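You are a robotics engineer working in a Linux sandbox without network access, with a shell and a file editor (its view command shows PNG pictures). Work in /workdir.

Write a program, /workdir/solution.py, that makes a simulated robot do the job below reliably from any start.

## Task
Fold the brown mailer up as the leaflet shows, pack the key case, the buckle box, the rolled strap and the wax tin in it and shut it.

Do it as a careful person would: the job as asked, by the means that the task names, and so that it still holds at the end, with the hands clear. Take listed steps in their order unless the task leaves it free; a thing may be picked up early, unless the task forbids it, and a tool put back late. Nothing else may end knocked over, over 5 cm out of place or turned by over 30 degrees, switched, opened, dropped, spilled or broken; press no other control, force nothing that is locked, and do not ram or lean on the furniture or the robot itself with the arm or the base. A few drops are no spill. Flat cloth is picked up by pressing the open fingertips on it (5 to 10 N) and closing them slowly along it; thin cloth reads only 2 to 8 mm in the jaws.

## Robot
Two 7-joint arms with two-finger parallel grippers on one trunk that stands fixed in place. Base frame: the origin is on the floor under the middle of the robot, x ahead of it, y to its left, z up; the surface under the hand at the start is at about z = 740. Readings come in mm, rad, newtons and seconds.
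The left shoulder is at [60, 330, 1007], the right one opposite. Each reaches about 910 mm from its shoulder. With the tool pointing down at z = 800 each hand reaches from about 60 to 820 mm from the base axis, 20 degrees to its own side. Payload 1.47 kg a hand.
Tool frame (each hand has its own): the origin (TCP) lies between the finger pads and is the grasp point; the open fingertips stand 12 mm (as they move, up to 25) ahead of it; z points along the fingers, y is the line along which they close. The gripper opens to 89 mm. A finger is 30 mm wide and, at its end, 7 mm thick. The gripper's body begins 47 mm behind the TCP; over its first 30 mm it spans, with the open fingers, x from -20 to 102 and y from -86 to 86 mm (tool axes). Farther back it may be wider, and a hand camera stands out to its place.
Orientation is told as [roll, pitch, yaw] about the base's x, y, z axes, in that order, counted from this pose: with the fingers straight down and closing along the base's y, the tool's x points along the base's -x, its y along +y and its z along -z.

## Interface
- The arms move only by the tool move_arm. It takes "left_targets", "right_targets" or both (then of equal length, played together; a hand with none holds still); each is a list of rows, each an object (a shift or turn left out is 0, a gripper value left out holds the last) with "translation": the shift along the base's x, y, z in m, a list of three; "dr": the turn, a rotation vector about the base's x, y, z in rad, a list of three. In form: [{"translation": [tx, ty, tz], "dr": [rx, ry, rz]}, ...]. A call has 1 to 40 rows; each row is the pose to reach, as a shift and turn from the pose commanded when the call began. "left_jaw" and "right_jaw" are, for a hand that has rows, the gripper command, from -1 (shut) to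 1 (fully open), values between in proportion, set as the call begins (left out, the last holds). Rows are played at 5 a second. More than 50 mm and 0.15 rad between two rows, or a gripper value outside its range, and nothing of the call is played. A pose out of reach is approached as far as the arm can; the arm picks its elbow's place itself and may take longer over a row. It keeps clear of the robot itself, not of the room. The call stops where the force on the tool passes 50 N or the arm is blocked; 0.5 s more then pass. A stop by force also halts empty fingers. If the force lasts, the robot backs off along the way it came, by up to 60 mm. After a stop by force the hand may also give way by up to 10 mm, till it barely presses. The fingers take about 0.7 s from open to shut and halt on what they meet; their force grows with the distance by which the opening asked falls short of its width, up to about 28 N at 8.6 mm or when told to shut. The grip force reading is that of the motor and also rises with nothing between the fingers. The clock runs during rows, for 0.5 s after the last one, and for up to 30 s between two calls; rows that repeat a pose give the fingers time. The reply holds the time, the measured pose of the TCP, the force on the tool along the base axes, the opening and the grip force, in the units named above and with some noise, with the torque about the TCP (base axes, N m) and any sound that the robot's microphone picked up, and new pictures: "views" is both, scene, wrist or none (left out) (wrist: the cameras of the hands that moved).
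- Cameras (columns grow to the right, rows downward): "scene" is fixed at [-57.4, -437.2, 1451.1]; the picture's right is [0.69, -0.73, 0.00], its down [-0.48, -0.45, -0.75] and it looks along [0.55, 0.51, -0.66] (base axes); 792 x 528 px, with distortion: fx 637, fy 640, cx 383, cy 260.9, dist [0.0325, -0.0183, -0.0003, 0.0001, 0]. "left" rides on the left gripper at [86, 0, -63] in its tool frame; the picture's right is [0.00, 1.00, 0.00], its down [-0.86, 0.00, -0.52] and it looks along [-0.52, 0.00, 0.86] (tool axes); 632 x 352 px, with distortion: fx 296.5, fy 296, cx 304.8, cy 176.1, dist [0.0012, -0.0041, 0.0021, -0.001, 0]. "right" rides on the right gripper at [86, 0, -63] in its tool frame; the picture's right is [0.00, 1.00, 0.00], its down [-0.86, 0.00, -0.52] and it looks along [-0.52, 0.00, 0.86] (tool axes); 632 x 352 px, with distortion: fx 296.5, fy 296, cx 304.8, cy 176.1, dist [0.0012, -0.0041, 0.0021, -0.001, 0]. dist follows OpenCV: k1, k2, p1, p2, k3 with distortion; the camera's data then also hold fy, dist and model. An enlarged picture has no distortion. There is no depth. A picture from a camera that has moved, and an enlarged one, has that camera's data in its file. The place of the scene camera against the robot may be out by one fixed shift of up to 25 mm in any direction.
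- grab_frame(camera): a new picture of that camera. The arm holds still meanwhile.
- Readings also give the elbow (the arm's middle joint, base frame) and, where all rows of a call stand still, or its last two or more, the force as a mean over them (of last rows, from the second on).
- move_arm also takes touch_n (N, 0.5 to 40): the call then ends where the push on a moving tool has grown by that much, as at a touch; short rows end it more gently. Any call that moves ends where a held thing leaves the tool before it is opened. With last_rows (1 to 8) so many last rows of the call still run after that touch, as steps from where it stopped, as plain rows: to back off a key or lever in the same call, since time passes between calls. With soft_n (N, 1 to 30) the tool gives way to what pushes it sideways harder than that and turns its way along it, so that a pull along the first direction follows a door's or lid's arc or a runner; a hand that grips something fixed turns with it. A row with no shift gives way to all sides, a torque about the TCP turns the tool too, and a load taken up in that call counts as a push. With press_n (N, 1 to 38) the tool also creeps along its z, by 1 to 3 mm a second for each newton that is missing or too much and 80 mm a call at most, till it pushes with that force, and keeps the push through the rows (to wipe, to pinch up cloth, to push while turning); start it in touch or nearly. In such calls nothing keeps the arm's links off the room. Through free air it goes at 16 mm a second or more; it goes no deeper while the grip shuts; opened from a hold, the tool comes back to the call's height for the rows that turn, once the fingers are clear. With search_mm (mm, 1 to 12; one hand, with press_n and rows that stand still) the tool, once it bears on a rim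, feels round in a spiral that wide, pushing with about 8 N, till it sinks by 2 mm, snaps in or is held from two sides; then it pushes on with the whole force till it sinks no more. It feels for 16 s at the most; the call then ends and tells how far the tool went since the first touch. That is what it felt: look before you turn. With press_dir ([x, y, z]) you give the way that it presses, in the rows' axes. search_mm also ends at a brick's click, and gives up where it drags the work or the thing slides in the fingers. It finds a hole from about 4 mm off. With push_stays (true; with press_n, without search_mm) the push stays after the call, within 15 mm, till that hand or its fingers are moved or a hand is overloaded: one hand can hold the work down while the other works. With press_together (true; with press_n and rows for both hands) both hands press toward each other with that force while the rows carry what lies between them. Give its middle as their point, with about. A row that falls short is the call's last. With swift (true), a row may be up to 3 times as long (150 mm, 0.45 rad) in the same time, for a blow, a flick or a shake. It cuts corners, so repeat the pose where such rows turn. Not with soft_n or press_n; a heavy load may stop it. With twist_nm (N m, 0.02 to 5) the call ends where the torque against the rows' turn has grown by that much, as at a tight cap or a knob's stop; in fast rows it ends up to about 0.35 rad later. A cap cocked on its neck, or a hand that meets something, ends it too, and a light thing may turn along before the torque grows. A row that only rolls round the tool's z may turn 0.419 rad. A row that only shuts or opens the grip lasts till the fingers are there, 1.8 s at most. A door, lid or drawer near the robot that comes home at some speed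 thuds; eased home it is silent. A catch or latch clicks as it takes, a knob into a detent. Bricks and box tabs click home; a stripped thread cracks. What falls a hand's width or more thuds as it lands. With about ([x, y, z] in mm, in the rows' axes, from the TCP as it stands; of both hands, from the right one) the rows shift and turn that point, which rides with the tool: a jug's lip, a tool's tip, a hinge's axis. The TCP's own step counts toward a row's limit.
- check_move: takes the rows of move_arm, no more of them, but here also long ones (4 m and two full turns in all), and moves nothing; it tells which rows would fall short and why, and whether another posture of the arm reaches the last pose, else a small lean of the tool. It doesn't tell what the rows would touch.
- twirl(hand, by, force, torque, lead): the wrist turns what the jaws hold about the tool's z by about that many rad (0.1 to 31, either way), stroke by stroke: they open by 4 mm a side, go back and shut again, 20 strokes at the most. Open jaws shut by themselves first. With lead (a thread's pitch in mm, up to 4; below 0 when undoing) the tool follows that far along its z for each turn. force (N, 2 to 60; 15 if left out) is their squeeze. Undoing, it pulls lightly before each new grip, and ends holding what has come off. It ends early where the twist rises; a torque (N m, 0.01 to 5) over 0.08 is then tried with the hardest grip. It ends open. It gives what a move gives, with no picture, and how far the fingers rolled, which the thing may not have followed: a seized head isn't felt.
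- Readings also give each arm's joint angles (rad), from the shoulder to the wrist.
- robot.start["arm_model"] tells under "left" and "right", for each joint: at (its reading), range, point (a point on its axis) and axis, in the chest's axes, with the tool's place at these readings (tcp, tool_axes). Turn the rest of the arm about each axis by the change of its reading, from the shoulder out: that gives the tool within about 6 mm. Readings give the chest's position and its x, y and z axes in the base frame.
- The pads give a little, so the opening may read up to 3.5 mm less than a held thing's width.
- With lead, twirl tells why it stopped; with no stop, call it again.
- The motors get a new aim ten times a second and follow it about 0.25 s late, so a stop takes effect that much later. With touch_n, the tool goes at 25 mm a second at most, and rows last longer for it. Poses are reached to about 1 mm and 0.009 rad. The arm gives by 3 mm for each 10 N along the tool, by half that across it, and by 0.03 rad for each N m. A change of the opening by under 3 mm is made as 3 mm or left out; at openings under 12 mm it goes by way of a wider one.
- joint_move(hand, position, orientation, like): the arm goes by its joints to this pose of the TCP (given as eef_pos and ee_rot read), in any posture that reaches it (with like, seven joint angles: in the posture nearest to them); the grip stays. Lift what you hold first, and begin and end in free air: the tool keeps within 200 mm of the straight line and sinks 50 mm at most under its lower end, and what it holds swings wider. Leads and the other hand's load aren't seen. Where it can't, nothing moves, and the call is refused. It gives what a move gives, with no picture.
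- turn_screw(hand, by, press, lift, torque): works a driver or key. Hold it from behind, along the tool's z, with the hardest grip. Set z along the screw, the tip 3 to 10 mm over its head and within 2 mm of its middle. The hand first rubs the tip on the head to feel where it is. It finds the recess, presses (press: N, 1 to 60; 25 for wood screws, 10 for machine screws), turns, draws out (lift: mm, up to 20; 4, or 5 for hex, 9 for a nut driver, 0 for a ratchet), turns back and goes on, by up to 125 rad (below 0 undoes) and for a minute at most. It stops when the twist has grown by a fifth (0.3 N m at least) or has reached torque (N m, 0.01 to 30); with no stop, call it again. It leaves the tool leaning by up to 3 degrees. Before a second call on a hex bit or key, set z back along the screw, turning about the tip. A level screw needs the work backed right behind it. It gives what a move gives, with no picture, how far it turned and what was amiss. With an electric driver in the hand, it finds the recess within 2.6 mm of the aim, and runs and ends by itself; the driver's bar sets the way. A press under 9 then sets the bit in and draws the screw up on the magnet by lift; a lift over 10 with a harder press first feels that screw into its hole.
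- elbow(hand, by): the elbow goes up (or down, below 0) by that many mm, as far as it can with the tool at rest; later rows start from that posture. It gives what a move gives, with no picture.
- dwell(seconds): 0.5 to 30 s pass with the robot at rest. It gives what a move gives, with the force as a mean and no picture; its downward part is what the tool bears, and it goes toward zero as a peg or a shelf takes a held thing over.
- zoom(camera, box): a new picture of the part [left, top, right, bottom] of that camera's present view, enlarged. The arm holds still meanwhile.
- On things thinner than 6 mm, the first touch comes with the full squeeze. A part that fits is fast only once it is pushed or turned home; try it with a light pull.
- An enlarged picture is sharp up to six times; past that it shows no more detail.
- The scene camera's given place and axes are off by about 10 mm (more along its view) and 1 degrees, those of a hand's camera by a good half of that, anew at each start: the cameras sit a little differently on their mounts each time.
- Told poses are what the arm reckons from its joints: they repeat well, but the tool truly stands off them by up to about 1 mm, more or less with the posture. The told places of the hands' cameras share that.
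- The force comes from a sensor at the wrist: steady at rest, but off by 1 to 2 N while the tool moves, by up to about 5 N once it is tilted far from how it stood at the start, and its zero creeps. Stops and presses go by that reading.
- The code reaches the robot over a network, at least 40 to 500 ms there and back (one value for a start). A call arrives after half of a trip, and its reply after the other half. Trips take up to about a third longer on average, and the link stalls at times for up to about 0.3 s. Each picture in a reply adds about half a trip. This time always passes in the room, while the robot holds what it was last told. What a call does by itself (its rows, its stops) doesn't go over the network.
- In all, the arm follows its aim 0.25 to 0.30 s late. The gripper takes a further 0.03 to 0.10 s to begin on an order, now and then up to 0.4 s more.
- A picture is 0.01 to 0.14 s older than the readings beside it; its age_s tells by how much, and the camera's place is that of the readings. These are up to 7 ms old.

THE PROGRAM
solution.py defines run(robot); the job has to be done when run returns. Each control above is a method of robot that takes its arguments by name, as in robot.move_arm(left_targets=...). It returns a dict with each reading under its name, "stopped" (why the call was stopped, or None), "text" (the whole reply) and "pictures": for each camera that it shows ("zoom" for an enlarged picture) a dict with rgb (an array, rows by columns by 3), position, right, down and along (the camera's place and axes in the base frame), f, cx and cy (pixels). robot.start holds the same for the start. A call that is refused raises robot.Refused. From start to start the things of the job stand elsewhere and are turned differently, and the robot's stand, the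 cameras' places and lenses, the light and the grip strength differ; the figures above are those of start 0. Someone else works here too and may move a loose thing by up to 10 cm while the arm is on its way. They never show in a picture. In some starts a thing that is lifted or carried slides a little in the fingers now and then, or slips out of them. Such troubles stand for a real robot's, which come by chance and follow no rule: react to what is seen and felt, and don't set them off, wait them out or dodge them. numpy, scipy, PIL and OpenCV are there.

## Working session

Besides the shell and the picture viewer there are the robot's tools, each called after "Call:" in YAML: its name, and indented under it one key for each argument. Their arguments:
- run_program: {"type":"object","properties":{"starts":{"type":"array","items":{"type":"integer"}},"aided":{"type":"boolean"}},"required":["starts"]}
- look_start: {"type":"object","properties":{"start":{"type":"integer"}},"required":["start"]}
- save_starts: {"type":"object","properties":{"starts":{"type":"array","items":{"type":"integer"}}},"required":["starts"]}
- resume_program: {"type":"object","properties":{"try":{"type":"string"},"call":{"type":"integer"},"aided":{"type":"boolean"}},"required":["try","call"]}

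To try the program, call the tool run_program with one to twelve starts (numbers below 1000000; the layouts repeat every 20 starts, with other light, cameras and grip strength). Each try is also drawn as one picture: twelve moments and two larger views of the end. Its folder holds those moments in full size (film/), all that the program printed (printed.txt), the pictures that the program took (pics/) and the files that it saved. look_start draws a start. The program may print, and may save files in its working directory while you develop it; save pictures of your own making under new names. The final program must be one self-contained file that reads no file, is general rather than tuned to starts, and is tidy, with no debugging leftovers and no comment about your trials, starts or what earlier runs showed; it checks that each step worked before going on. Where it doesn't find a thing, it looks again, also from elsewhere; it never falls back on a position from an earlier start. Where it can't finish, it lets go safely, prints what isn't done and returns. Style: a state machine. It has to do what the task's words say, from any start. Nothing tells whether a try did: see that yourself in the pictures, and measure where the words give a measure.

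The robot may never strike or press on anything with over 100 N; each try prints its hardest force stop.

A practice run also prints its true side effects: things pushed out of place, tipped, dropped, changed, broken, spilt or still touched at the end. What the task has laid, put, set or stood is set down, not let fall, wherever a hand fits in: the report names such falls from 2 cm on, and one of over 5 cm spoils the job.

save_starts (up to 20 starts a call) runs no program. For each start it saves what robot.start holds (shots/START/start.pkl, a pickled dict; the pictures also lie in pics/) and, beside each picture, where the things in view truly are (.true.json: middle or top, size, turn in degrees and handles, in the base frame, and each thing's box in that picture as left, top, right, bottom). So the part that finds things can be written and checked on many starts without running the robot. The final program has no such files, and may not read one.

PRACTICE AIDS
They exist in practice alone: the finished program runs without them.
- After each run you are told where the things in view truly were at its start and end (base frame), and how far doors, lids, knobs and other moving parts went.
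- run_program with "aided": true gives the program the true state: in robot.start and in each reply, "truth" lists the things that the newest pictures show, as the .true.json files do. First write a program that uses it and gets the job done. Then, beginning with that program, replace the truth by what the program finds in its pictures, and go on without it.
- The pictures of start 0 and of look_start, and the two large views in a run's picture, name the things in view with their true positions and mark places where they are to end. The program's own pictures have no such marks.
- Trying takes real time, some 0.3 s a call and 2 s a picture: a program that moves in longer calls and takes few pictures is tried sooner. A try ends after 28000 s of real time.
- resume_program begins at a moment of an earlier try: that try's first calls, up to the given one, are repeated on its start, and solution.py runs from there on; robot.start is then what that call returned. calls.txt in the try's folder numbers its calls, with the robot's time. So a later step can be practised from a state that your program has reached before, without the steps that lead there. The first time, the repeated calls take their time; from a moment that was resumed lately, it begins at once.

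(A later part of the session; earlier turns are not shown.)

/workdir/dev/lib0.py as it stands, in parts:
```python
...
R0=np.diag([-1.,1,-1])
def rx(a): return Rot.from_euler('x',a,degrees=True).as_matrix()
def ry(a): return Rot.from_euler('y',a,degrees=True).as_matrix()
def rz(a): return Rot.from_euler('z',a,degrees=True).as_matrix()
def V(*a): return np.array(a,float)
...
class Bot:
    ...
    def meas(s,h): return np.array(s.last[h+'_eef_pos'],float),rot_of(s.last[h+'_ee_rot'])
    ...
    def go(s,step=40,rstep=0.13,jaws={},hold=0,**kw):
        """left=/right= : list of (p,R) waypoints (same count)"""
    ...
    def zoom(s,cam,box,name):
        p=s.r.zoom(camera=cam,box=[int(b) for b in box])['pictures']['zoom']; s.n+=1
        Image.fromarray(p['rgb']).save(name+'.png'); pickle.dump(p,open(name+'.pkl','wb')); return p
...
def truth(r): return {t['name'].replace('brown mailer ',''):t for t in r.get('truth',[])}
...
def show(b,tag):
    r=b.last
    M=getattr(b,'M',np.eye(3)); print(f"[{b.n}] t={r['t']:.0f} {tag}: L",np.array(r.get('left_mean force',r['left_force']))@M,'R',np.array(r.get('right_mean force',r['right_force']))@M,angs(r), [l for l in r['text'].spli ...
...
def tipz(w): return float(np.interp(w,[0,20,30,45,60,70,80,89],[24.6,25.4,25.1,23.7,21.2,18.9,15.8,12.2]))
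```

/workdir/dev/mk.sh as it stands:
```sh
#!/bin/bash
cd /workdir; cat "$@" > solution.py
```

Call:
run_program:
  starts: [2]
  aided: true

```text
start 2: the program ran to its end; ended at 55 s after 27 calls; force stops 0; side effects: mailer is still touched; picture: runs/016_start2/film.png
truly, at the start (base frame, mm): brown mailer middle [426.0, 134.0, 741.0], turned -71.0 degrees; key case middle [360.0, -353.0, 758.0], turned 126.0 degrees; brown mailer inside top [430.0, 136.0, 743.0], turned -71.0 degrees; buckle box middle [435.0, -300.0, 759.0], turned 126.0 degrees; rolled strap middle [378.0, -222.0, 759.0], turned 126.0 degrees; wax tin middle [300.0, -272.0, 758.0], turned 126.0 degrees; brown mailer front wall middle [336.0, 103.0, 741.0], turned to 0.0 degrees (shut 90.0, open 0.0); brown mailer right front ear middle [380.0, -18.0, 741.0], turned to -0.0 degrees (shut 90.0, open 0.0); brown mailer right outer wall middle [471.0, 7.0, 741.0], turned to 0.0 degrees (shut 90.0, open 0.0); spares board middle [376.0, -288.0, 744.0], turned 126.0 degrees; brown mailer right wall top middle [483.0, -26.0, 741.0], turned to 0.0 degrees (shut 90.0, open 0.0); brown mailer back wall middle [516.0, 166.0, 741.0], turned to -0.0 degrees (shut 90.0, open 0.0); brown mailer right inner wall middle [494.0, -58.0, 741.0], turned to 0.0 degrees (shut 90.0, open 0.0); brown mailer right back ear middle [558.0, 44.0, 741.0], turned to 0.0 degrees (shut 90.0, open 0.0); brown mailer left front ear middle [295.0, 224.0, 741.0], turned to -0.0 degrees (shut 90.0, open 0.0); brown mailer left outer wall middle [381.0, 262.0, 741.0], turned to 0.0 degrees (shut 90.0, open 0.0)
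truly, at the end (base frame, mm): brown mailer middle [434.0, 134.0, 741.0], turned -70.0 degrees; brown mailer inside top [438.0, 135.0, 743.0], turned -70.0 degrees; buckle box middle [435.0, -300.0, 759.0], turned 126.0 degrees; rolled strap middle [378.0, -222.0, 759.0], turned 126.0 degrees; wax tin middle [300.0, -272.0, 758.0], turned 126.0 degrees; brown mailer front wall middle [344.0, 101.0, 742.0], turned to 0.3 degrees (shut 90.0, open 0.0); brown mailer back wall middle [524.0, 167.0, 741.0], turned to 0.0 degrees (shut 90.0, open 0.0); brown mailer right front ear middle [389.0, -19.0, 742.0], turned to 0.0 degrees (shut 90.0, open 0.0); brown mailer right outer wall middle [480.0, 7.0, 742.0], turned to 0.2 degrees (shut 90.0, open 0.0); brown mailer right back ear middle [566.0, 45.0, 742.0], turned to 0.0 degrees (shut 90.0, open 0.0); brown mailer left outer wall middle [388.0, 261.0, 742.0], turned to 0.1 degrees (shut 90.0, open 0.0); brown mailer right wall top middle [492.0, -26.0, 742.0], turned to -0.0 degrees (shut 90.0, open 0.0); brown mailer left front ear middle [301.0, 222.0, 742.0], turned to 0.0 degrees (shut 90.0, open 0.0); brown mailer left back ear middle [478.0, 287.0, 742.0], turned to 0.0 degrees (shut 90.0, open 0.0); brown mailer lid middle [612.0, 199.0, 742.0], turned to -0.0 degrees (shut 90.0, open 0.0); brown mailer right inner wall middle [504.0, -58.0, 742.0], turned to -0.0 degrees (shut 90.0, open 0.0)
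truly, parts that move: brown mailer front wall turns from 90 (shut) to 0 (open) degrees: 0 at the start, 0 to 12.3 on the way, 0.3 at the end; brown mailer right front ear turns from 90 (shut) to 0 (open) degrees: -0 at the start, -0 to -0 on the way, 0 at the end; brown mailer right outer wall turns from 90 (shut) to 0 (open) degrees: 0 at the start, 0 to 0.2 on the way, 0.2 at the end; brown mailer right wall top turns from 90 (shut) to 0 (open) degrees: 0 at the start, 0 to 0 on the way, -0 at the end; brown mailer back wall turns from 90 (shut) to 0 (open) degrees: -0 at the start, -0 to 0.1 on the way, 0 at the end; brown mailer right inner wall turns from 90 (shut) to 0 (open) degrees: 0 at the start, 0 to 0 on the way, -0 at the end; brown mailer right back ear turns from 90 (shut) to 0 (open) degrees: 0 at the start, 0 to 0 on the way, 0 at the end; brown mailer left front ear turns from 90 (shut) to 0 (open) degrees: -0 at the start, -0 to -0 on the way, 0 at the end
[-0.2  0.1 -0.1] R [0.2 0.2 0. ] [426.0, 134.0, 741.0] yaw -71.0 tilt 0 | FW=0 BW=-0 RFE=-0 ROW=0 RBE=0 RWT=0 LOW=0 LFE=-0 LBE=0 LID=0 []
[3] t=13 hold: L [-6.4  6.6 22.2] R [ 0.   0.1 -0.1] [426.0, 134.0, 741.0] yaw -71.0 tilt 0 | FW=0 BW=0 RFE=0 ROW=0 RBE=0 RWT=-0 LOW=0 LFE=0 LBE=0 LID=-0 []
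4 --down [-0.3 -0.9  3. ] FW 0.0 tan -3.00 rad 0.33 [426.0, 134.0, 741.0] 0 [-131.   -27.1    0.1]
5 in [-3.9 -0.5  4.5] FW 0.0 tan -4.50 rad 3.86 [427.0, 134.0, 741.0] 0 [-125.5  -26.8    0. ]
6 in [-7.4 -1.   5.5] FW 0.0 tan -5.50 rad 7.44 [429.0, 134.0, 741.0] 0 [-123.1  -26.3   -0.2]
7 2 [-5.6  0.2  0.4] FW 0.1 tan -0.39 rad 5.63 [429.0, 134.0, 741.0] 0 [-122.7  -26.7    0. ]
8 8 [-4.9 -0.  -1.1] FW 4.4 tan 1.47 rad 4.77 [429.0, 134.0, 741.0] 0 [-122.6  -27.     4.9]
9 14 [-0.2  0.1  0.2] FW 0.0 tan -0.20 rad 0.19 [430.0, 134.0, 741.0] 0 [-117.3  -27.1   13.5]
10 --down [-1.3 -0.7  5.2] FW 0.0 tan -5.20 rad 1.30 [430.0, 134.0, 741.0] 0 [-130.6  -26.5    0.1]
11 in [-4.1 -0.6  7.5] FW 0.0 tan -7.50 rad 4.12 [430.0, 134.0, 741.0] 0 [-125.1  -25.6    0. ]
12 in [-8.8 -0.9  8.7] FW 0.0 tan -8.70 rad 8.77 [430.0, 134.0, 741.0] 0 [-121.4  -25.6   -0.3]
13 2 [-5.9  1.5 -0.2] FW 0.1 tan 0.21 rad 5.93 [430.0, 134.0, 741.0] 0 [-121.5  -25.6    0.1]
14 8 [-5.6  1.  -1.3] FW 4.7 tan 1.75 rad 5.46 [431.0, 134.0, 741.0] 0 [-121.1  -26.1    5.2]
15 14 [-5.7  0.7 -2. ] FW 9.1 tan 2.87 rad 5.30 [431.0, 134.0, 741.0] 0 [-120.4  -26.4   10. ]
16 20 [0.1 0.2 0.1] FW 0.0 tan -0.10 rad -0.07 [431.0, 134.0, 741.0] 0 [-113.7  -27.2   17.7]
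17 --down [-1.1 -1.9  5.8] FW 0.0 tan -5.80 rad 1.09 [431.0, 134.0, 741.0] 0 [-130.5  -27.     0.1]
18 in [-4.3 -0.6  8. ] FW 0.0 tan -8.00 rad 4.34 [431.0, 134.0, 741.0] 0 [-125.2  -26.1   -0.1]
19 in [-10.4  -1.2   9.2] FW 0.0 tan -9.20 rad 10.35 [431.0, 134.0, 741.0] 0 [-120.2  -25.7   -0.4]
20 2 [-8.4  1.1  1.5] FW 0.1 tan -1.49 rad 8.40 [431.0, 134.0, 741.0] 0 [-120.6  -25.7   -0.1]
21 8 [-6.7  1.7 -1. ] FW 3.7 tan 1.43 rad 6.64 [432.0, 134.0, 741.0] 0 [-119.7  -26.1    3.8]
22 14 [-7.2  1.5 -1.6] FW 7.9 tan 2.57 rad 6.91 [432.0, 134.0, 741.0] 0 [-118.7  -26.7    8.5]
23 20 [-8.   0.1 -2. ] FW 12.3 tan 3.66 rad 7.39 [433.0, 134.0, 741.0] 0 [-117.4  -26.8   13.3]
24 28 [-0.1  0.3 -0.1] FW 0.3 tan 0.10 rad 0.12 [434.0, 134.0, 741.0] 0 [-108.6  -26.9   23.4]
25 off [-0.   0.3  0. ] FW 0.3 tan -0.02 rad 0.03 [434.0, 134.0, 741.0] 0 [-124.9  -27.2   34.7]
26 5 s [ 0.1  0.3 -0. ] FW 0.3 tan 0.03 rad -0.05 [434.0, 134.0, 741.0] 0 [-124.9  -27.2   34.7]
```

```bash
cd /workdir; cat > dev/t3.py <<'E'
def run(robot):
    b=Bot(robot); T=truth(robot.start)
    c=V(*T['brown mailer']['centre'][:2],740); M=b.M=rz(T['brown mailer']['yaw']+90)
    def P(tip,R,off=(0,0,24.6)): R=M@R; return (c+M@V(*tip)-R@V(*off),R)
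    Rh=rx(-15)@rz(90)@R0
    Rh=rx(-15)@rz(180)@R0
    Rl=rx(4)@rz(180)@R0   # camera to +X ; tool y = -Y
    W=60; o=(0,W/2,tipz(W))
    b.go(left=P((0,150,250),Rh),right=P((0,-240,250),Rl,o),jaws={'right':W,'left':0})
    b.go(left=P((0,0,20),Rh),right=P((0,-240,15),Rl,o),hold=1); show(b,'pre')
    b.go(left=P((0,0,-2),Rh),step=3,hold=2); show(b,'hold')
    def sh(tag):
        r=b.last; t=truth(r); f=np.array(r.get('right_mean force',r['right_force']))@M
        p,R=b.meas('right'); tip=M.T@(p+R@V(*o)-c)
        a=np.arctan2(tip[2]-1.5,-103-tip[1]); tan=-f[1]*np.sin(a)-f[2]*np.cos(a); rad=-f[1]*np.cos(a)+f[2]*np.sin(a)
        A=[t['right '+k]['now'] for k in('outer wall','wall top','inner wall')]
        print(b.n,tag,f,A,'tan %.2f rad %.2f M %.0f'%(tan,rad,tan*np.hypot(tip[2]-1.5,-103-tip[1])),t['brown mailer']['centre'],t['brown mailer']['tilt'],tip)
        return A,tan,rad
    b.go(right=P((0,-238,-1),Rl,o),step=6,hold=1); sh('--down')
    b.go(right=P((0,-228,-1),Rl,o),step=3,hold=1); sh('in')
    def arc(a,r): return P((0,-103-r*np.cos(np.radians(a)),r*np.sin(np.radians(a))),Rl,o)
    r=125
    for a in (2,8,14,20,26,32,38,44,50,56,62):
        b.go(right=arc(a,r),step=5,hold=2)
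        A,tan,rad=sh(a)
        if a>5 and rad<.3: break
        r-=np.clip(4-rad,-1,2)+a/25
    b.go(right=arc(a,150),step=5,hold=2); sh('off')
    b.last=robot.dwell(seconds=5); b.n+=1; sh('5 s')
E
dev/mk.sh dev/lib0.py dev/t3.py
```

```text
(no output)
```

Call:
run_program:
  starts: [2]
  aided: true

```text
start 2: the program ran to its end; ended at 35 s after 14 calls; force stops 0; side effects: mailer is still touched; picture: runs/017_start2/film.png
truly, at the start (base frame, mm): brown mailer middle [426.0, 134.0, 741.0], turned -71.0 degrees; key case middle [360.0, -353.0, 758.0], turned 126.0 degrees; brown mailer inside top [430.0, 136.0, 743.0], turned -71.0 degrees; buckle box middle [435.0, -300.0, 759.0], turned 126.0 degrees; rolled strap middle [378.0, -222.0, 759.0], turned 126.0 degrees; wax tin middle [300.0, -272.0, 758.0], turned 126.0 degrees; brown mailer front wall middle [336.0, 103.0, 741.0], turned to 0.0 degrees (shut 90.0, open 0.0); brown mailer right front ear middle [380.0, -18.0, 741.0], turned to -0.0 degrees (shut 90.0, open 0.0); brown mailer right outer wall middle [471.0, 7.0, 741.0], turned to 0.0 degrees (shut 90.0, open 0.0); spares board middle [376.0, -288.0, 744.0], turned 126.0 degrees; brown mailer right wall top middle [483.0, -26.0, 741.0], turned to 0.0 degrees (shut 90.0, open 0.0); brown mailer back wall middle [516.0, 166.0, 741.0], turned to -0.0 degrees (shut 90.0, open 0.0); brown mailer right inner wall middle [494.0, -58.0, 741.0], turned to 0.0 degrees (shut 90.0, open 0.0); brown mailer right back ear middle [558.0, 44.0, 741.0], turned to 0.0 degrees (shut 90.0, open 0.0); brown mailer left front ear middle [295.0, 224.0, 741.0], turned to -0.0 degrees (shut 90.0, open 0.0); brown mailer left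 outer wall middle [381.0, 262.0, 741.0], turned to 0.0 degrees (shut 90.0, open 0.0)
truly, at the end (base frame, mm): brown mailer middle [427.0, 135.0, 741.0], turned -71.0 degrees; key case middle [360.0, -353.0, 758.0], turned 126.0 degrees; brown mailer inside top [431.0, 136.0, 743.0], turned -71.0 degrees; buckle box middle [435.0, -300.0, 759.0], turned 126.0 degrees; rolled strap middle [378.0, -222.0, 759.0], turned 126.0 degrees; wax tin middle [300.0, -272.0, 758.0], turned 126.0 degrees; brown mailer front wall middle [337.0, 103.0, 742.0], turned to 0.1 degrees (shut 90.0, open 0.0); brown mailer back wall middle [517.0, 166.0, 741.0], turned to 0.0 degrees (shut 90.0, open 0.0); brown mailer right inner wall middle [494.0, -58.0, 743.0], turned to -1.6 degrees (shut 90.0, open 0.0); brown mailer right wall top middle [483.0, -26.0, 742.0], turned to 4.0 degrees (shut 90.0, open 0.0); brown mailer right outer wall middle [472.0, 7.0, 741.0], turned to 0.0 degrees (shut 90.0, open 0.0); brown mailer left outer wall middle [383.0, 262.0, 742.0], turned to 0.0 degrees (shut 90.0, open 0.0); brown mailer left front ear middle [296.0, 225.0, 742.0], turned to 0.0 degrees (shut 90.0, open 0.0); brown mailer left back ear middle [474.0, 287.0, 742.0], turned to 0.0 degrees (shut 90.0, open 0.0); brown mailer right front ear middle [381.0, -18.0, 742.0], turned to 0.0 degrees (shut 90.0, open 0.0); brown mailer right back ear middle [558.0, 44.0, 742.0], turned to 0.0 degrees (shut 90.0, open 0.0)
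truly, parts that move: brown mailer front wall turns from 90 (shut) to 0 (open) degrees: 0 at the start, 0 to 0.1 on the way, 0.1 at the end; brown mailer right front ear turns from 90 (shut) to 0 (open) degrees: -0 at the start, -0 to -0 on the way, 0 at the end; brown mailer right outer wall turns from 90 (shut) to 0 (open) degrees: 0 at the start, 0 to 14.4 on the way, 0 at the end; brown mailer right wall top turns from 90 (shut) to 0 (open) degrees: 0 at the start, 0 to 18.9 on the way, 4 at the end; brown mailer back wall turns from 90 (shut) to 0 (open) degrees: -0 at the start, -0 to -0 on the way, 0 at the end; brown mailer right inner wall turns from 90 (shut) to 0 (open) degrees: 0 at the start, -1.6 to 14.4 on the way, -1.6 at the end; brown mailer right back ear turns from 90 (shut) to 0 (open) degrees: 0 at the start, 0 to 0 on the way, 0 at the end; brown mailer left front ear turns from 90 (shut) to 0 (open) degrees: -0 at the start, -0 to -0 on the way, 0 at the end
[2] t=8 pre: L [-0.3  0.1 -0.4] R [-0.2  0.3  0. ] [426.0, 134.0, 741.0] yaw -71.0 tilt 0 | RIW=0 RWT=0 ROW=0 FW=0 BW=-0 RFE=-0 RBE=0 LOW=0 LFE=-0 LBE=0 []
[3] t=11 hold: L [-4.4  3.1 11.2] R [-0.2  0.2 -0. ] [427.0, 134.0, 741.0] yaw -71.0 tilt 0 | RIW=-0 RWT=-0 ROW=0 FW=0 BW=0 RFE=0 LOW=0 RBE=0 LFE=0 LBE=0 []
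4 --down [-1.3 -0.3  3.4] [0.0, -0.0, -0.0] tan -3.40 rad 0.27 M -459 [427.0, 134.0, 741.0] 0 [   0.4 -237.9    0.1]
5 in [-0.2 -5.8  2.6] [0.0, -0.0, -0.0] tan -2.66 rad 5.72 M -347 [427.0, 134.0, 741.0] 0 [   0.1 -233.1    0.1]
6 2 [ 0.6 -5.8  0.2] [0.8, 1.1, 1.1] tan -0.05 rad 5.76 M -7 [427.0, 135.0, 741.0] 0 [   0.  -232.3    4.3]
7 8 [ 0.7 -4.6  0.4] [3.2, 4.4, 4.2] tan 0.11 rad 4.57 M 15 [427.0, 135.0, 741.0] 0 [  -0.1 -231.1   17.1]
8 14 [ 0.5 -3.6  0.4] [6.6, 7.0, 6.5] tan 0.44 rad 3.61 M 57 [427.0, 135.0, 741.0] 0 [  -0.3 -228.3   30.1]
9 20 [ 0.5 -3.6  0.7] [9.7, 10.0, 9.4] tan 0.47 rad 3.60 M 59 [427.0, 135.0, 741.0] 0 [  -0.2 -223.6   42.7]
10 26 [-0.3 -3.7  1.1] [12.2, 13.7, 12.9] tan 0.60 rad 3.82 M 76 [427.0, 135.0, 741.0] 0 [  -0.3 -216.8   54.7]
11 32 [ 0.1 -3.2  0.9] [14.4, 18.9, 14.4] tan 0.86 rad 3.21 M 106 [427.0, 135.0, 741.0] 0 [  -0.4 -209.6   65.1]
12 38 [-0.3  0.2  0.1] [0.0, 4.0, -1.6] tan -0.18 rad -0.07 M -21 [427.0, 135.0, 741.0] 0 [  -0.4 -198.2   74.3]
13 off [-0.2  0.4  0. ] [0.0, 4.0, -1.6] tan -0.26 rad -0.27 M -38 [427.0, 135.0, 741.0] 0 [  -0.2 -221.6   92.3]
14 5 s [-0.2  0.5  0. ] [0.0, 4.0, -1.6] tan -0.28 rad -0.35 M -42 [427.0, 135.0, 741.0] 0 [  -0.2 -221.6   92.3]
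```

```bash
cd /workdir; cat > dev/t3.py <<'E'
def run(robot):
    b=Bot(robot); T=truth(robot.start)
    c=V(*T['brown mailer']['centre'][:2],740); M=b.M=rz(T['brown mailer']['yaw']+90)
    def P(tip,R,off=(0,0,24.6)): R=M@R; return (c+M@V(*tip)-R@V(*off),R)
    Rh=ry(25)@rz(180)@R0
    Rl=ry(-4)@rz(90)@R0   # camera to -Y ; tool y = -X
    W=60; o=(0,W/2,tipz(W)); Y=-27
    b.go(left=P((0,150,250),Rh),right=P((-133,Y-200,250),Rl,o),jaws={'right':W,'left':0})
    b.go(left=P((0,Y+10,20),Rh),right=P((-133,Y,15),Rl,o),hold=1); show(b,'pre')
    b.go(left=[P((0,Y+10,9),Rh),P((-5,Y+13,0),Rh)],step=3,hold=2); show(b,'hold')
    def sh(tag):
        r=b.last; t=truth(r); f=np.array(r.get('right_mean force',r['right_force']))@M; a=np.radians(t['front wall']['now'])
        p,R=b.meas('right'); tip=M.T@(p+R@V(*o)-c)
        print(b.n,tag,f,'FW',t['front wall']['now'],'tan %.2f rad %.2f'%(-f[0]*np.sin(a)-f[2]*np.cos(a),-f[0]*np.cos(a)+f[2]*np.sin(a)),t['brown mailer']['centre'],t['brown mailer']['tilt'],tip,np.array(r['left_force'])@M)
        return t['front wall']['now']
    zz=-3
    b.go(right=[P((-131,Y,12),Rl,o),P((-131,Y,zz),Rl,o)],step=6,hold=1); sh('--down')
    b.go(right=P((-116,Y,zz),Rl,o),step=3,hold=1); sh('in')
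    def arc(a,r): return P((-64-r*np.cos(np.radians(a)),Y,r*np.sin(np.radians(a))),Rl,o)
    b.cmd['right']=P((-126,Y,zz),Rl,o)
    for a in (4,12,20,28,36,44):
        b.go(right=arc(a,62),step=2,hold=2,press_n=12,press_dir=M[:,0].tolist())
        if sh(a)<(a-4)/3: print(b.last['text']); return
    print(b.last['text'])
    b.go(right=[arc(40,66),arc(30,74),arc(30,90)],step=3,hold=2); sh('off')
    b.last=robot.dwell(seconds=5); b.n+=1; sh('5 s')
    b.zoom('scene',[300,200,520,400],'z')
E
dev/mk.sh dev/lib0.py dev/t3.py
```

```text
(no output)
```

Call:
run_program:
  starts: [2]
  aided: true

```text
start 2: the program ran to its end; ended at 40 s after 14 calls; force stops 0; side effects: mailer is still touched; picture: runs/018_start2/film.png
truly, at the start (base frame, mm): brown mailer middle [426.0, 134.0, 741.0], turned -71.0 degrees; key case middle [360.0, -353.0, 758.0], turned 126.0 degrees; brown mailer inside top [430.0, 136.0, 743.0], turned -71.0 degrees; buckle box middle [435.0, -300.0, 759.0], turned 126.0 degrees; rolled strap middle [378.0, -222.0, 759.0], turned 126.0 degrees; wax tin middle [300.0, -272.0, 758.0], turned 126.0 degrees; brown mailer front wall middle [336.0, 103.0, 741.0], turned to 0.0 degrees (shut 90.0, open 0.0); brown mailer right front ear middle [380.0, -18.0, 741.0], turned to -0.0 degrees (shut 90.0, open 0.0); brown mailer right outer wall middle [471.0, 7.0, 741.0], turned to 0.0 degrees (shut 90.0, open 0.0); spares board middle [376.0, -288.0, 744.0], turned 126.0 degrees; brown mailer right wall top middle [483.0, -26.0, 741.0], turned to 0.0 degrees (shut 90.0, open 0.0); brown mailer back wall middle [516.0, 166.0, 741.0], turned to -0.0 degrees (shut 90.0, open 0.0); brown mailer right inner wall middle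 [494.0, -58.0, 741.0], turned to 0.0 degrees (shut 90.0, open 0.0); brown mailer right back ear middle [558.0, 44.0, 741.0], turned to 0.0 degrees (shut 90.0, open 0.0); brown mailer left front ear middle [295.0, 224.0, 741.0], turned to -0.0 degrees (shut 90.0, open 0.0); brown mailer left outer wall middle [381.0, 262.0, 741.0], turned to 0.0 degrees (shut 90.0, open 0.0)
truly, at the end (base frame, mm): brown mailer middle [432.0, 136.0, 741.0], turned -70.0 degrees; brown mailer inside top [436.0, 138.0, 743.0], turned -70.0 degrees; buckle box middle [435.0, -300.0, 759.0], turned 126.0 degrees; rolled strap middle [378.0, -222.0, 759.0], turned 126.0 degrees; wax tin middle [300.0, -272.0, 758.0], turned 126.0 degrees; brown mailer front wall middle [344.0, 104.0, 750.0], turned to 15.9 degrees (shut 90.0, open 0.0); brown mailer back wall middle [522.0, 169.0, 741.0], turned to 0.0 degrees (shut 90.0, open 0.0); brown mailer right front ear middle [388.0, -16.0, 750.0], turned to 0.0 degrees (shut 90.0, open 0.0); brown mailer right outer wall middle [478.0, 9.0, 741.0], turned to 0.0 degrees (shut 90.0, open 0.0); brown mailer right back ear middle [565.0, 47.0, 742.0], turned to 0.1 degrees (shut 90.0, open 0.0); brown mailer left outer wall middle [387.0, 263.0, 742.0], turned to 0.5 degrees (shut 90.0, open 0.0); brown mailer right wall top middle [490.0, -23.0, 742.0], turned to -0.0 degrees (shut 90.0, open 0.0); brown mailer left front ear middle [301.0, 226.0, 750.0], turned to 0.0 degrees (shut 90.0, open 0.0); brown mailer left back ear middle [477.0, 289.0, 742.0], turned to 0.0 degrees (shut 90.0, open 0.0); brown mailer lid middle [611.0, 201.0, 741.0], turned to -0.0 degrees (shut 90.0, open 0.0); brown mailer left wall top middle [375.0, 296.0,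 742.0], turned to -0.0 degrees (shut 90.0, open 0.0)
truly, parts that move: brown mailer front wall turns from 90 (shut) to 0 (open) degrees: 0 at the start, 0 to 40 on the way, 15.9 at the end; brown mailer right front ear turns from 90 (shut) to 0 (open) degrees: -0 at the start, -0 to -0 on the way, 0 at the end; brown mailer right outer wall turns from 90 (shut) to 0 (open) degrees: 0 at the start, 0 to 0 on the way, 0 at the end; brown mailer right wall top turns from 90 (shut) to 0 (open) degrees: 0 at the start, 0 to 0 on the way, -0 at the end; brown mailer back wall turns from 90 (shut) to 0 (open) degrees: -0 at the start, -0 to 0.1 on the way, 0 at the end; brown mailer right inner wall turns from 90 (shut) to 0 (open) degrees: 0 at the start, 0 to 0 on the way, 0 at the end; brown mailer right back ear turns from 90 (shut) to 0 (open) degrees: 0 at the start, 0 to 0.1 on the way, 0.1 at the end; brown mailer left front ear turns from 90 (shut) to 0 (open) degrees: -0 at the start, -0 to -0 on the way, 0 at the end
[2] t=10 pre: L [-0.2  0.2 -0.5] R [-0.2  0.2  0.1] [426.0, 134.0, 741.0] yaw -71.0 tilt 0 | FW=0 BW=-0 RFE=-0 ROW=0 RBE=0 LOW=0 RWT=0 LFE=-0 LBE=0 LID=0 []
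[3] t=13 hold: L [ 1.3  0.8 16.6] R [-0.1  0.1  0. ] [426.0, 134.0, 741.0] yaw -71.0 tilt 0 | FW=0 BW=0 RFE=0 ROW=0 RBE=0 LOW=0 RWT=-0 LFE=0 LBE=0 LID=-0 []
4 --down [-1.  -1.8  5.6] FW 0.0 tan -5.60 rad 1.03 [426.0, 134.0, 741.0] 0 [-130.5  -27.5    0.2] [ 1.2  0.8 17.1]
5 in [-13.7  -2.   11. ] FW 0.0 tan -11.00 rad 13.71 [427.0, 134.0, 741.0] 0 [-124.1  -26.1   -0.4] [ 2.2  0.4 16.1]
6 4 [-9.5  0.3  0. ] FW 1.8 tan 0.30 rad 9.50 [428.0, 135.0, 741.0] 0 [-123.2  -26.4    1.8] [ 3.   0.4 16.2]
7 12 [-9.9 -0.2 -0.7] FW 8.2 tan 2.14 rad 9.70 [431.0, 136.0, 741.0] 0 [-119.1  -26.9    9. ] [ 3.9  0.5 15.4]
8 20 [-11.7  -0.4  -1.4] FW 15.7 tan 4.54 rad 10.83 [433.0, 136.0, 741.0] 0 [-115.4  -27.1   17. ] [ 5.3 -0.  14.7]
9 28 [-10.8   0.   -0.1] FW 24.2 tan 4.53 rad 9.80 [433.0, 136.0, 741.0] 0 [-112.1  -26.8   25.7] [ 5.4  0.  14.5]
10 36 [-11.4  -0.9   2.2] FW 33.4 tan 4.43 rad 10.75 [433.0, 136.0, 741.0] 0 [-107.1  -27.    34.4] [ 5.6  0.1 14.4]
11 44 [-11.2  -0.7   1.5] FW 40.0 tan 6.06 rad 9.52 [433.0, 136.0, 741.0] 0 [-102.8  -26.8   40.4] [ 5.7 -0.1 14.8]
t: 30.2
left_eef_pos: [443.3, 122.7, 771.0]
left_ee_rot: [0.01, -0.421, -2.81]
left_force: [5.4, 1.8, 14.8]
left_mean force: [5.48, 1.87, 14.77]
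left_moment: [0.0, -0.09, 0.01]
left_gripper_width: 0.0
left_finger_force: 21.8
left_joint angles: [0.408, 0.435, -0.038, 2.063, 0.349, 0.998, 0.463]
left_elbow: [218.0, 264.1, 1251.2]
right_eef_pos: [364.7, 85.0, 803.0]
right_ee_rot: [-0.049, 0.004, 1.915]
right_force: [-10.1, -3.9, 1.7]
right_mean force: [-10.37, -4.26, 1.48]
right_moment: [-0.21, 0.4, 0.14]
right_gripper_width: 61.6
right_finger_force: 4.3
right_joint angles: [0.724, 0.372, 0.227, 2.091, -0.183, 0.658, 2.306]
right_elbow: [167.9, -219.0, 1261.1]
right joints allow a turn about the tool's z of: [1.571, -5.934]
chest position: [-0.4, -0.1, 1007.0]
chest axes: [[1.0, 0.0, 0.0003], [0.0, 1.0, 0.0001], [-0.0003, -0.0001, 1.0]]
12 off [ 0.2  0.1 -0. ] FW 15.9 tan -0.03 rad -0.19 [432.0, 136.0, 741.0] 0 [-128.5  -27.3   44.9] [ 5.   0.1 15.2]
13 5 s [ 0.2  0.1 -0. ] FW 15.9 tan -0.03 rad -0.24 [432.0, 136.0, 741.0] 0 [-128.6  -27.3   45. ] [ 4.7  0.2 15.2]
```

```bash
cd /workdir; cat $(ls -d runs/* | tail -1)/printed.txt | head -12
```

```text
[2] t=10 pre: L [-0.2  0.2 -0.5] R [-0.2  0.2  0.1] [426.0, 134.0, 741.0] yaw -71.0 tilt 0 | FW=0 BW=-0 RFE=-0 ROW=0 RBE=0 LOW=0 RWT=0 LFE=-0 LBE=0 LID=0 []
[3] t=13 hold: L [ 1.3  0.8 16.6] R [-0.1  0.1  0. ] [426.0, 134.0, 741.0] yaw -71.0 tilt 0 | FW=0 BW=0 RFE=0 ROW=0 RBE=0 LOW=0 RWT=-0 LFE=0 LBE=0 LID=-0 []
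4 --down [-1.  -1.8  5.6] FW 0.0 tan -5.60 rad 1.03 [426.0, 134.0, 741.0] 0 [-130.5  -27.5    0.2] [ 1.2  0.8 17.1]
5 in [-13.7  -2.   11. ] FW 0.0 tan -11.00 rad 13.71 [427.0, 134.0, 741.0] 0 [-124.1  -26.1   -0.4] [ 2.2  0.4 16.1]
6 4 [-9.5  0.3  0. ] FW 1.8 tan 0.30 rad 9.50 [428.0, 135.0, 741.0] 0 [-123.2  -26.4    1.8] [ 3.   0.4 16.2]
7 12 [-9.9 -0.2 -0.7] FW 8.2 tan 2.14 rad 9.70 [431.0, 136.0, 741.0] 0 [-119.1  -26.9    9. ] [ 3.9  0.5 15.4]
8 20 [-11.7  -0.4  -1.4] FW 15.7 tan 4.54 rad 10.83 [433.0, 136.0, 741.0] 0 [-115.4  -27.1   17. ] [ 5.3 -0.  14.7]
9 28 [-10.8   0.   -0.1] FW 24.2 tan 4.53 rad 9.80 [433.0, 136.0, 741.0] 0 [-112.1  -26.8   25.7] [ 5.4  0.  14.5]
10 36 [-11.4  -0.9   2.2] FW 33.4 tan 4.43 rad 10.75 [433.0, 136.0, 741.0] 0 [-107.1  -27.    34.4] [ 5.6  0.1 14.4]
11 44 [-11.2  -0.7   1.5] FW 40.0 tan 6.06 rad 9.52 [433.0, 136.0, 741.0] 0 [-102.8  -26.8   40.4] [ 5.7 -0.1 14.8]
t: 30.2
left_eef_pos: [443.3, 122.7, 771.0]
```

```bash
cd /workdir; ls; ls dev runs; cat dev/lib0.py; cat dev/t3.py; cat dev/mk.sh
```

```text
dev
pics
runs
shots
solution.py
start0
dev:
gv.py
lib0.py
mk.sh
ortho.py
t1.py
t2.py
t3.py

runs:
002_start2
003_start4
004_start2
005_start2
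006_start2
007_start2
008_start2
009_start2
010_start2
011_start2
012_start2
013_start2
014_start2
015_start2
016_start2
017_start2
018_start2
import numpy as np, cv2, pickle
from scipy.spatial.transform import Rotation as Rot, Slerp
from PIL import Image
np.set_printoptions(precision=1, suppress=True, linewidth=200)
R0=np.diag([-1.,1,-1])
def rx(a): return Rot.from_euler('x',a,degrees=True).as_matrix()
def ry(a): return Rot.from_euler('y',a,degrees=True).as_matrix()
def rz(a): return Rot.from_euler('z',a,degrees=True).as_matrix()
def V(*a): return np.array(a,float)
def rot_of(e): return Rot.from_euler('xyz',e).as_matrix()@R0
def split(h,p,R):
    ax=np.cross(V(0,0,-1),R[:,2]); n=np.linalg.norm(ax)
    sw=ax/max(n,1e-12)*np.arctan2(n,-R[2,2])
    Y=Rot.from_rotvec(-sw).as_matrix()@R@R0.T; yaw=np.arctan2(Y[1,0],Y[0,0])
    sg=1 if h=='left' else -1
    hd=np.arctan2(p[1]-330*sg,p[0]-60)
    return sw,hd+sg*((sg*(yaw-hd)+0.25)%(2*np.pi)-0.25)
class Bot:
    def __init__(s,robot):
        s.r=robot; s.last=robot.start; s.n=0
        s.cmd={h:(np.array(robot.start[h+'_eef_pos'],float),rot_of(robot.start[h+'_ee_rot'])) for h in('left','right')}
    def meas(s,h): return np.array(s.last[h+'_eef_pos'],float),rot_of(s.last[h+'_ee_rot'])
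    def sync(s,h): s.cmd[h]=s.meas(h)
    def play(s,paths,jaws={},**kw):
        n=len(next(iter(paths.values())))
        for i in range(0,n,40):
            a=dict(kw)
            if i+40<n: a.pop('views',None)
            for h,P in paths.items():
                p0,Q0=s.cmd[h]
                a[h+'_targets']=[{'translation':((p-p0)/1000).tolist(),'dr':Rot.from_matrix(Q@Q0.T).as_rotvec().tolist()} for p,Q in P[i:i+40]]
                if h in jaws: a[h+'_jaw']=float(np.clip(jaws[h]/89*2-1,-1,1))
            s.last=s.r.move_arm(**a); s.n+=1
            for l in s.last['text'].split('\n'):
                if 'reach' in l or 'short' in l or 'clear' in l: print('  !!',s.n,l)
            if s.last['stopped']:
                print('STOP',s.n,s.last['stopped'])
                for h in paths: s.sync(h)
                break
            for h,P in paths.items():
                s.cmd[h]=P[i:i+40][-1]
                if h+' hand out of reach' in s.last['text'] and np.linalg.norm(s.meas(h)[0]-s.cmd[h][0])>2: s.sync(h)
        return s.last
    def go(s,step=40,rstep=0.13,jaws={},hold=0,**kw):
        """left=/right= : list of (p,R) waypoints (same count)"""
        W={h:kw.pop(h) for h in('left','right') if h in kw}
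        W={h:([w] if isinstance(w,tuple) else w) for h,w in W.items()}
        cur={h:s.cmd[h] for h in W}; paths={h:[] for h in W}
        for k in range(len(next(iter(W.values())))):
            n=1
            tg={h:(np.array(W[h][k][0],float) if W[h][k][0] is not None else cur[h][0], W[h][k][1] if W[h][k][1] is not None else cur[h][1]) for h in W}
            dec={h:(split(h,*cur[h]),split(h,*tg[h])) for h in W}
            for h in W:
                (s0,y0),(s1,y1)=dec[h]
                n=max(n,int(np.ceil(np.linalg.norm(tg[h][0]-cur[h][0])/step-1e-6)),int(np.ceil(np.hypot(np.linalg.norm(s1-s0),y1-y0)/rstep-1e-6)))
            for h in W:
                (s0,y0),(s1,y1)=dec[h]
                for i in range(1,n+1):
                    f=i/n
                    paths[h].append((cur[h][0]+(tg[h][0]-cur[h][0])*f,Rot.from_rotvec(s0+(s1-s0)*f).as_matrix()@rz(np.degrees(y0+(y1-y0)*f))@R0))
            cur=tg
        for h in W: paths[h]+=[paths[h][-1]]*hold
        return s.play(paths,jaws,**kw)
    def zoom(s,cam,box,name):
        p=s.r.zoom(camera=cam,box=[int(b) for b in box])['pictures']['zoom']; s.n+=1
        Image.fromarray(p['rgb']).save(name+'.png'); pickle.dump(p,open(name+'.pkl','wb')); return p
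    def grab(s,cam,name=None):
        r=s.r.grab_frame(camera=cam); s.n+=1; s.lastpic=r
        p=r['pictures'][cam]
        if name: Image.fromarray(p['rgb']).save(name+'.png'); pickle.dump(p,open(name+'.pkl','wb'))
        return p
def project(p,P):
    d=np.asarray(P,float)-p['position']; z=d@p['along']; x=d@p['right']/z; y=d@p['down']/z
    if 'dist' in p:
        k1,k2,p1,p2,k3=p['dist']; r2=x*x+y*y; g=1+k1*r2+k2*r2**2+k3*r2**3
        x,y=x*g+2*p1*x*y+p2*(r2+2*x*x), y*g+p1*(r2+2*y*y)+2*p2*x*y
    return np.stack([p['f']*x+p['cx'],p.get('fy',p['f'])*y+p['cy']],-1)
def truth(r): return {t['name'].replace('brown mailer ',''):t for t in r.get('truth',[])}
def angs(r):
    T=truth(r); s=''
    if 'brown mailer' in T: t=T['brown mailer']; s=f"{t['centre']} yaw {t['yaw']} tilt {t['tilt']} | "
    return s+' '.join(f"{''.join(w[0] for w in k.split()).upper() if k!='lid' else 'LID'}={t['now']:.0f}" for k,t in T.items() if 'now' in t)
def show(b,tag):
    r=b.last
    M=getattr(b,'M',np.eye(3)); print(f"[{b.n}] t={r['t']:.0f} {tag}: L",np.array(r.get('left_mean force',r['left_force']))@M,'R',np.array(r.get('right_mean force',r['right_force']))@M,angs(r), [l for l in r['text'].split('\n') if 'sound' in l or 'heard' in l])
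class Kin:
    def __init__(s,start,h):
        m=start['arm_model'][h]; s.h=h
        C=np.array(start['chest axes'],float).T; o=np.array(start['chest position'],float)
        s.at=np.array(m['at']); s.rng=np.array(m['range'])
        s.pt=np.array(m['point'])@C.T+o; s.ax=np.array(m['axis'])@C.T; s.ax/=np.linalg.norm(s.ax,axis=1)[:,None]
        s.tcp=C@np.array(m['tcp'])+o; s.R=Rot.from_matrix(C@np.array(m['tool_axes']).T).as_matrix()
        s.K=np.array([[[0,-a[2],a[1]],[a[2],0,-a[0]],[-a[1],a[0],0]] for a in s.ax]); s.K2=s.K@s.K
    def fk(s,q):
        R=np.eye(3); t=np.zeros(3); P=np.zeros((7,3)); A=np.zeros((7,3)); d=q-s.at
        E=np.eye(3)+np.sin(d)[:,None,None]*s.K+(1-np.cos(d))[:,None,None]*s.K2
        for i in range(7):
            P[i]=R@s.pt[i]+t; A[i]=R@s.ax[i]
            t=t+R@(s.pt[i]-E[i]@s.pt[i]); R=R@E[i]
        return R@s.tcp+t,R@s.R,P,A
    def ik(s,p,Q,q,pref=None,it=60,margin=0.05):
        q=np.array(q,float); w=V(0,0,1,0,.3,0,0)
        for k in range(it):
            t,R,P,A=s.fk(q)
            e=np.concatenate([(p-t)/300,Rot.from_matrix(Q@R.T).as_rotvec()])
            J=np.concatenate([np.cross(A,t-P)/300,A],1).T
            Ji=J.T@np.linalg.inv(J@J.T+1e-4*np.eye(6))
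            dq=Ji@e
            if pref is not None and k<it-8: dq+=(np.eye(7)-Ji@J)@(w*(pref-q))*0.7
            m=np.abs(dq).max()
            if m<1e-4: break
            q=np.clip(q+dq*min(1,.4/m),s.rng[:,0]+margin,s.rng[:,1]-margin)
        t,R,P,A=s.fk(q)
        return q,np.linalg.norm(p-t)+300*Rot.from_matrix(Q@R.T).magnitude()
    def posture(s,p,Q):
        w=p-Q[:,2]*250-s.pt[0]; hd=np.arctan2(w[1],w[0])*s.ax[0,2]
        best=None
        for q7 in (-2,0,2):
            q,e=s.ik(p,Q,V(hd,0,0,1.4,0,1.3,q7),np.zeros(7))
            c=e+abs(q[2])+abs(q[4])
            if best is None or c<best[0]: best=(c,q,e)
        return best[1:]
def jmove(b,h,pose):
    if not hasattr(b,'kin'): b.kin={k:Kin(b.r.start,k) for k in('left','right')}
    q,e=b.kin[h].posture(*pose)
    t0=b.last['t']
    b.last=b.r.joint_move(hand=h,position=pose[0].tolist(),orientation=Rot.from_matrix(pose[1]@R0.T).as_euler('xyz').tolist(),like=q.tolist()); b.n+=1
    print('jmove',h,np.round(q,2).tolist(),round(e,1),b.last[h+'_joint angles'],b.last['stopped'],round(b.last['t']-t0,1))
    b.cmd[h]=pose if not b.last['stopped'] else b.meas(h)
def tipz(w): return float(np.interp(w,[0,20,30,45,60,70,80,89],[24.6,25.4,25.1,23.7,21.2,18.9,15.8,12.2]))
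def run(robot):
    b=Bot(robot); T=truth(robot.start)
    c=V(*T['brown mailer']['centre'][:2],740); M=b.M=rz(T['brown mailer']['yaw']+90)
    def P(tip,R,off=(0,0,24.6)): R=M@R; return (c+M@V(*tip)-R@V(*off),R)
    Rh=ry(25)@rz(180)@R0
    Rl=ry(-4)@rz(90)@R0   # camera to -Y ; tool y = -X
    W=60; o=(0,W/2,tipz(W)); Y=-27
    b.go(left=P((0,150,250),Rh),right=P((-133,Y-200,250),Rl,o),jaws={'right':W,'left':0})
    b.go(left=P((0,Y+10,20),Rh),right=P((-133,Y,15),Rl,o),hold=1); show(b,'pre')
    b.go(left=[P((0,Y+10,9),Rh),P((-5,Y+13,0),Rh)],step=3,hold=2); show(b,'hold')
    def sh(tag):
        r=b.last; t=truth(r); f=np.array(r.get('right_mean force',r['right_force']))@M; a=np.radians(t['front wall']['now'])
        p,R=b.meas('right'); tip=M.T@(p+R@V(*o)-c)
        print(b.n,tag,f,'FW',t['front wall']['now'],'tan %.2f rad %.2f'%(-f[0]*np.sin(a)-f[2]*np.cos(a),-f[0]*np.cos(a)+f[2]*np.sin(a)),t['brown mailer']['centre'],t['brown mailer']['tilt'],tip,np.array(r['left_force'])@M)
        return t['front wall']['now']
    zz=-3
    b.go(right=[P((-131,Y,12),Rl,o),P((-131,Y,zz),Rl,o)],step=6,hold=1); sh('--down')
    b.go(right=P((-116,Y,zz),Rl,o),step=3,hold=1); sh('in')
    def arc(a,r): return P((-64-r*np.cos(np.radians(a)),Y,r*np.sin(np.radians(a))),Rl,o)
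    b.cmd['right']=P((-126,Y,zz),Rl,o)
    for a in (4,12,20,28,36,44):
        b.go(right=arc(a,62),step=2,hold=2,press_n=12,press_dir=M[:,0].tolist())
        if sh(a)<(a-4)/3: print(b.last['text']); return
    print(b.last['text'])
    b.go(right=[arc(40,66),arc(30,74),arc(30,90)],step=3,hold=2); sh('off')
    b.last=robot.dwell(seconds=5); b.n+=1; sh('5 s')
    b.zoom('scene',[300,200,520,400],'z')
#!/bin/bash
cd /workdir; cat "$@" > solution.py
```

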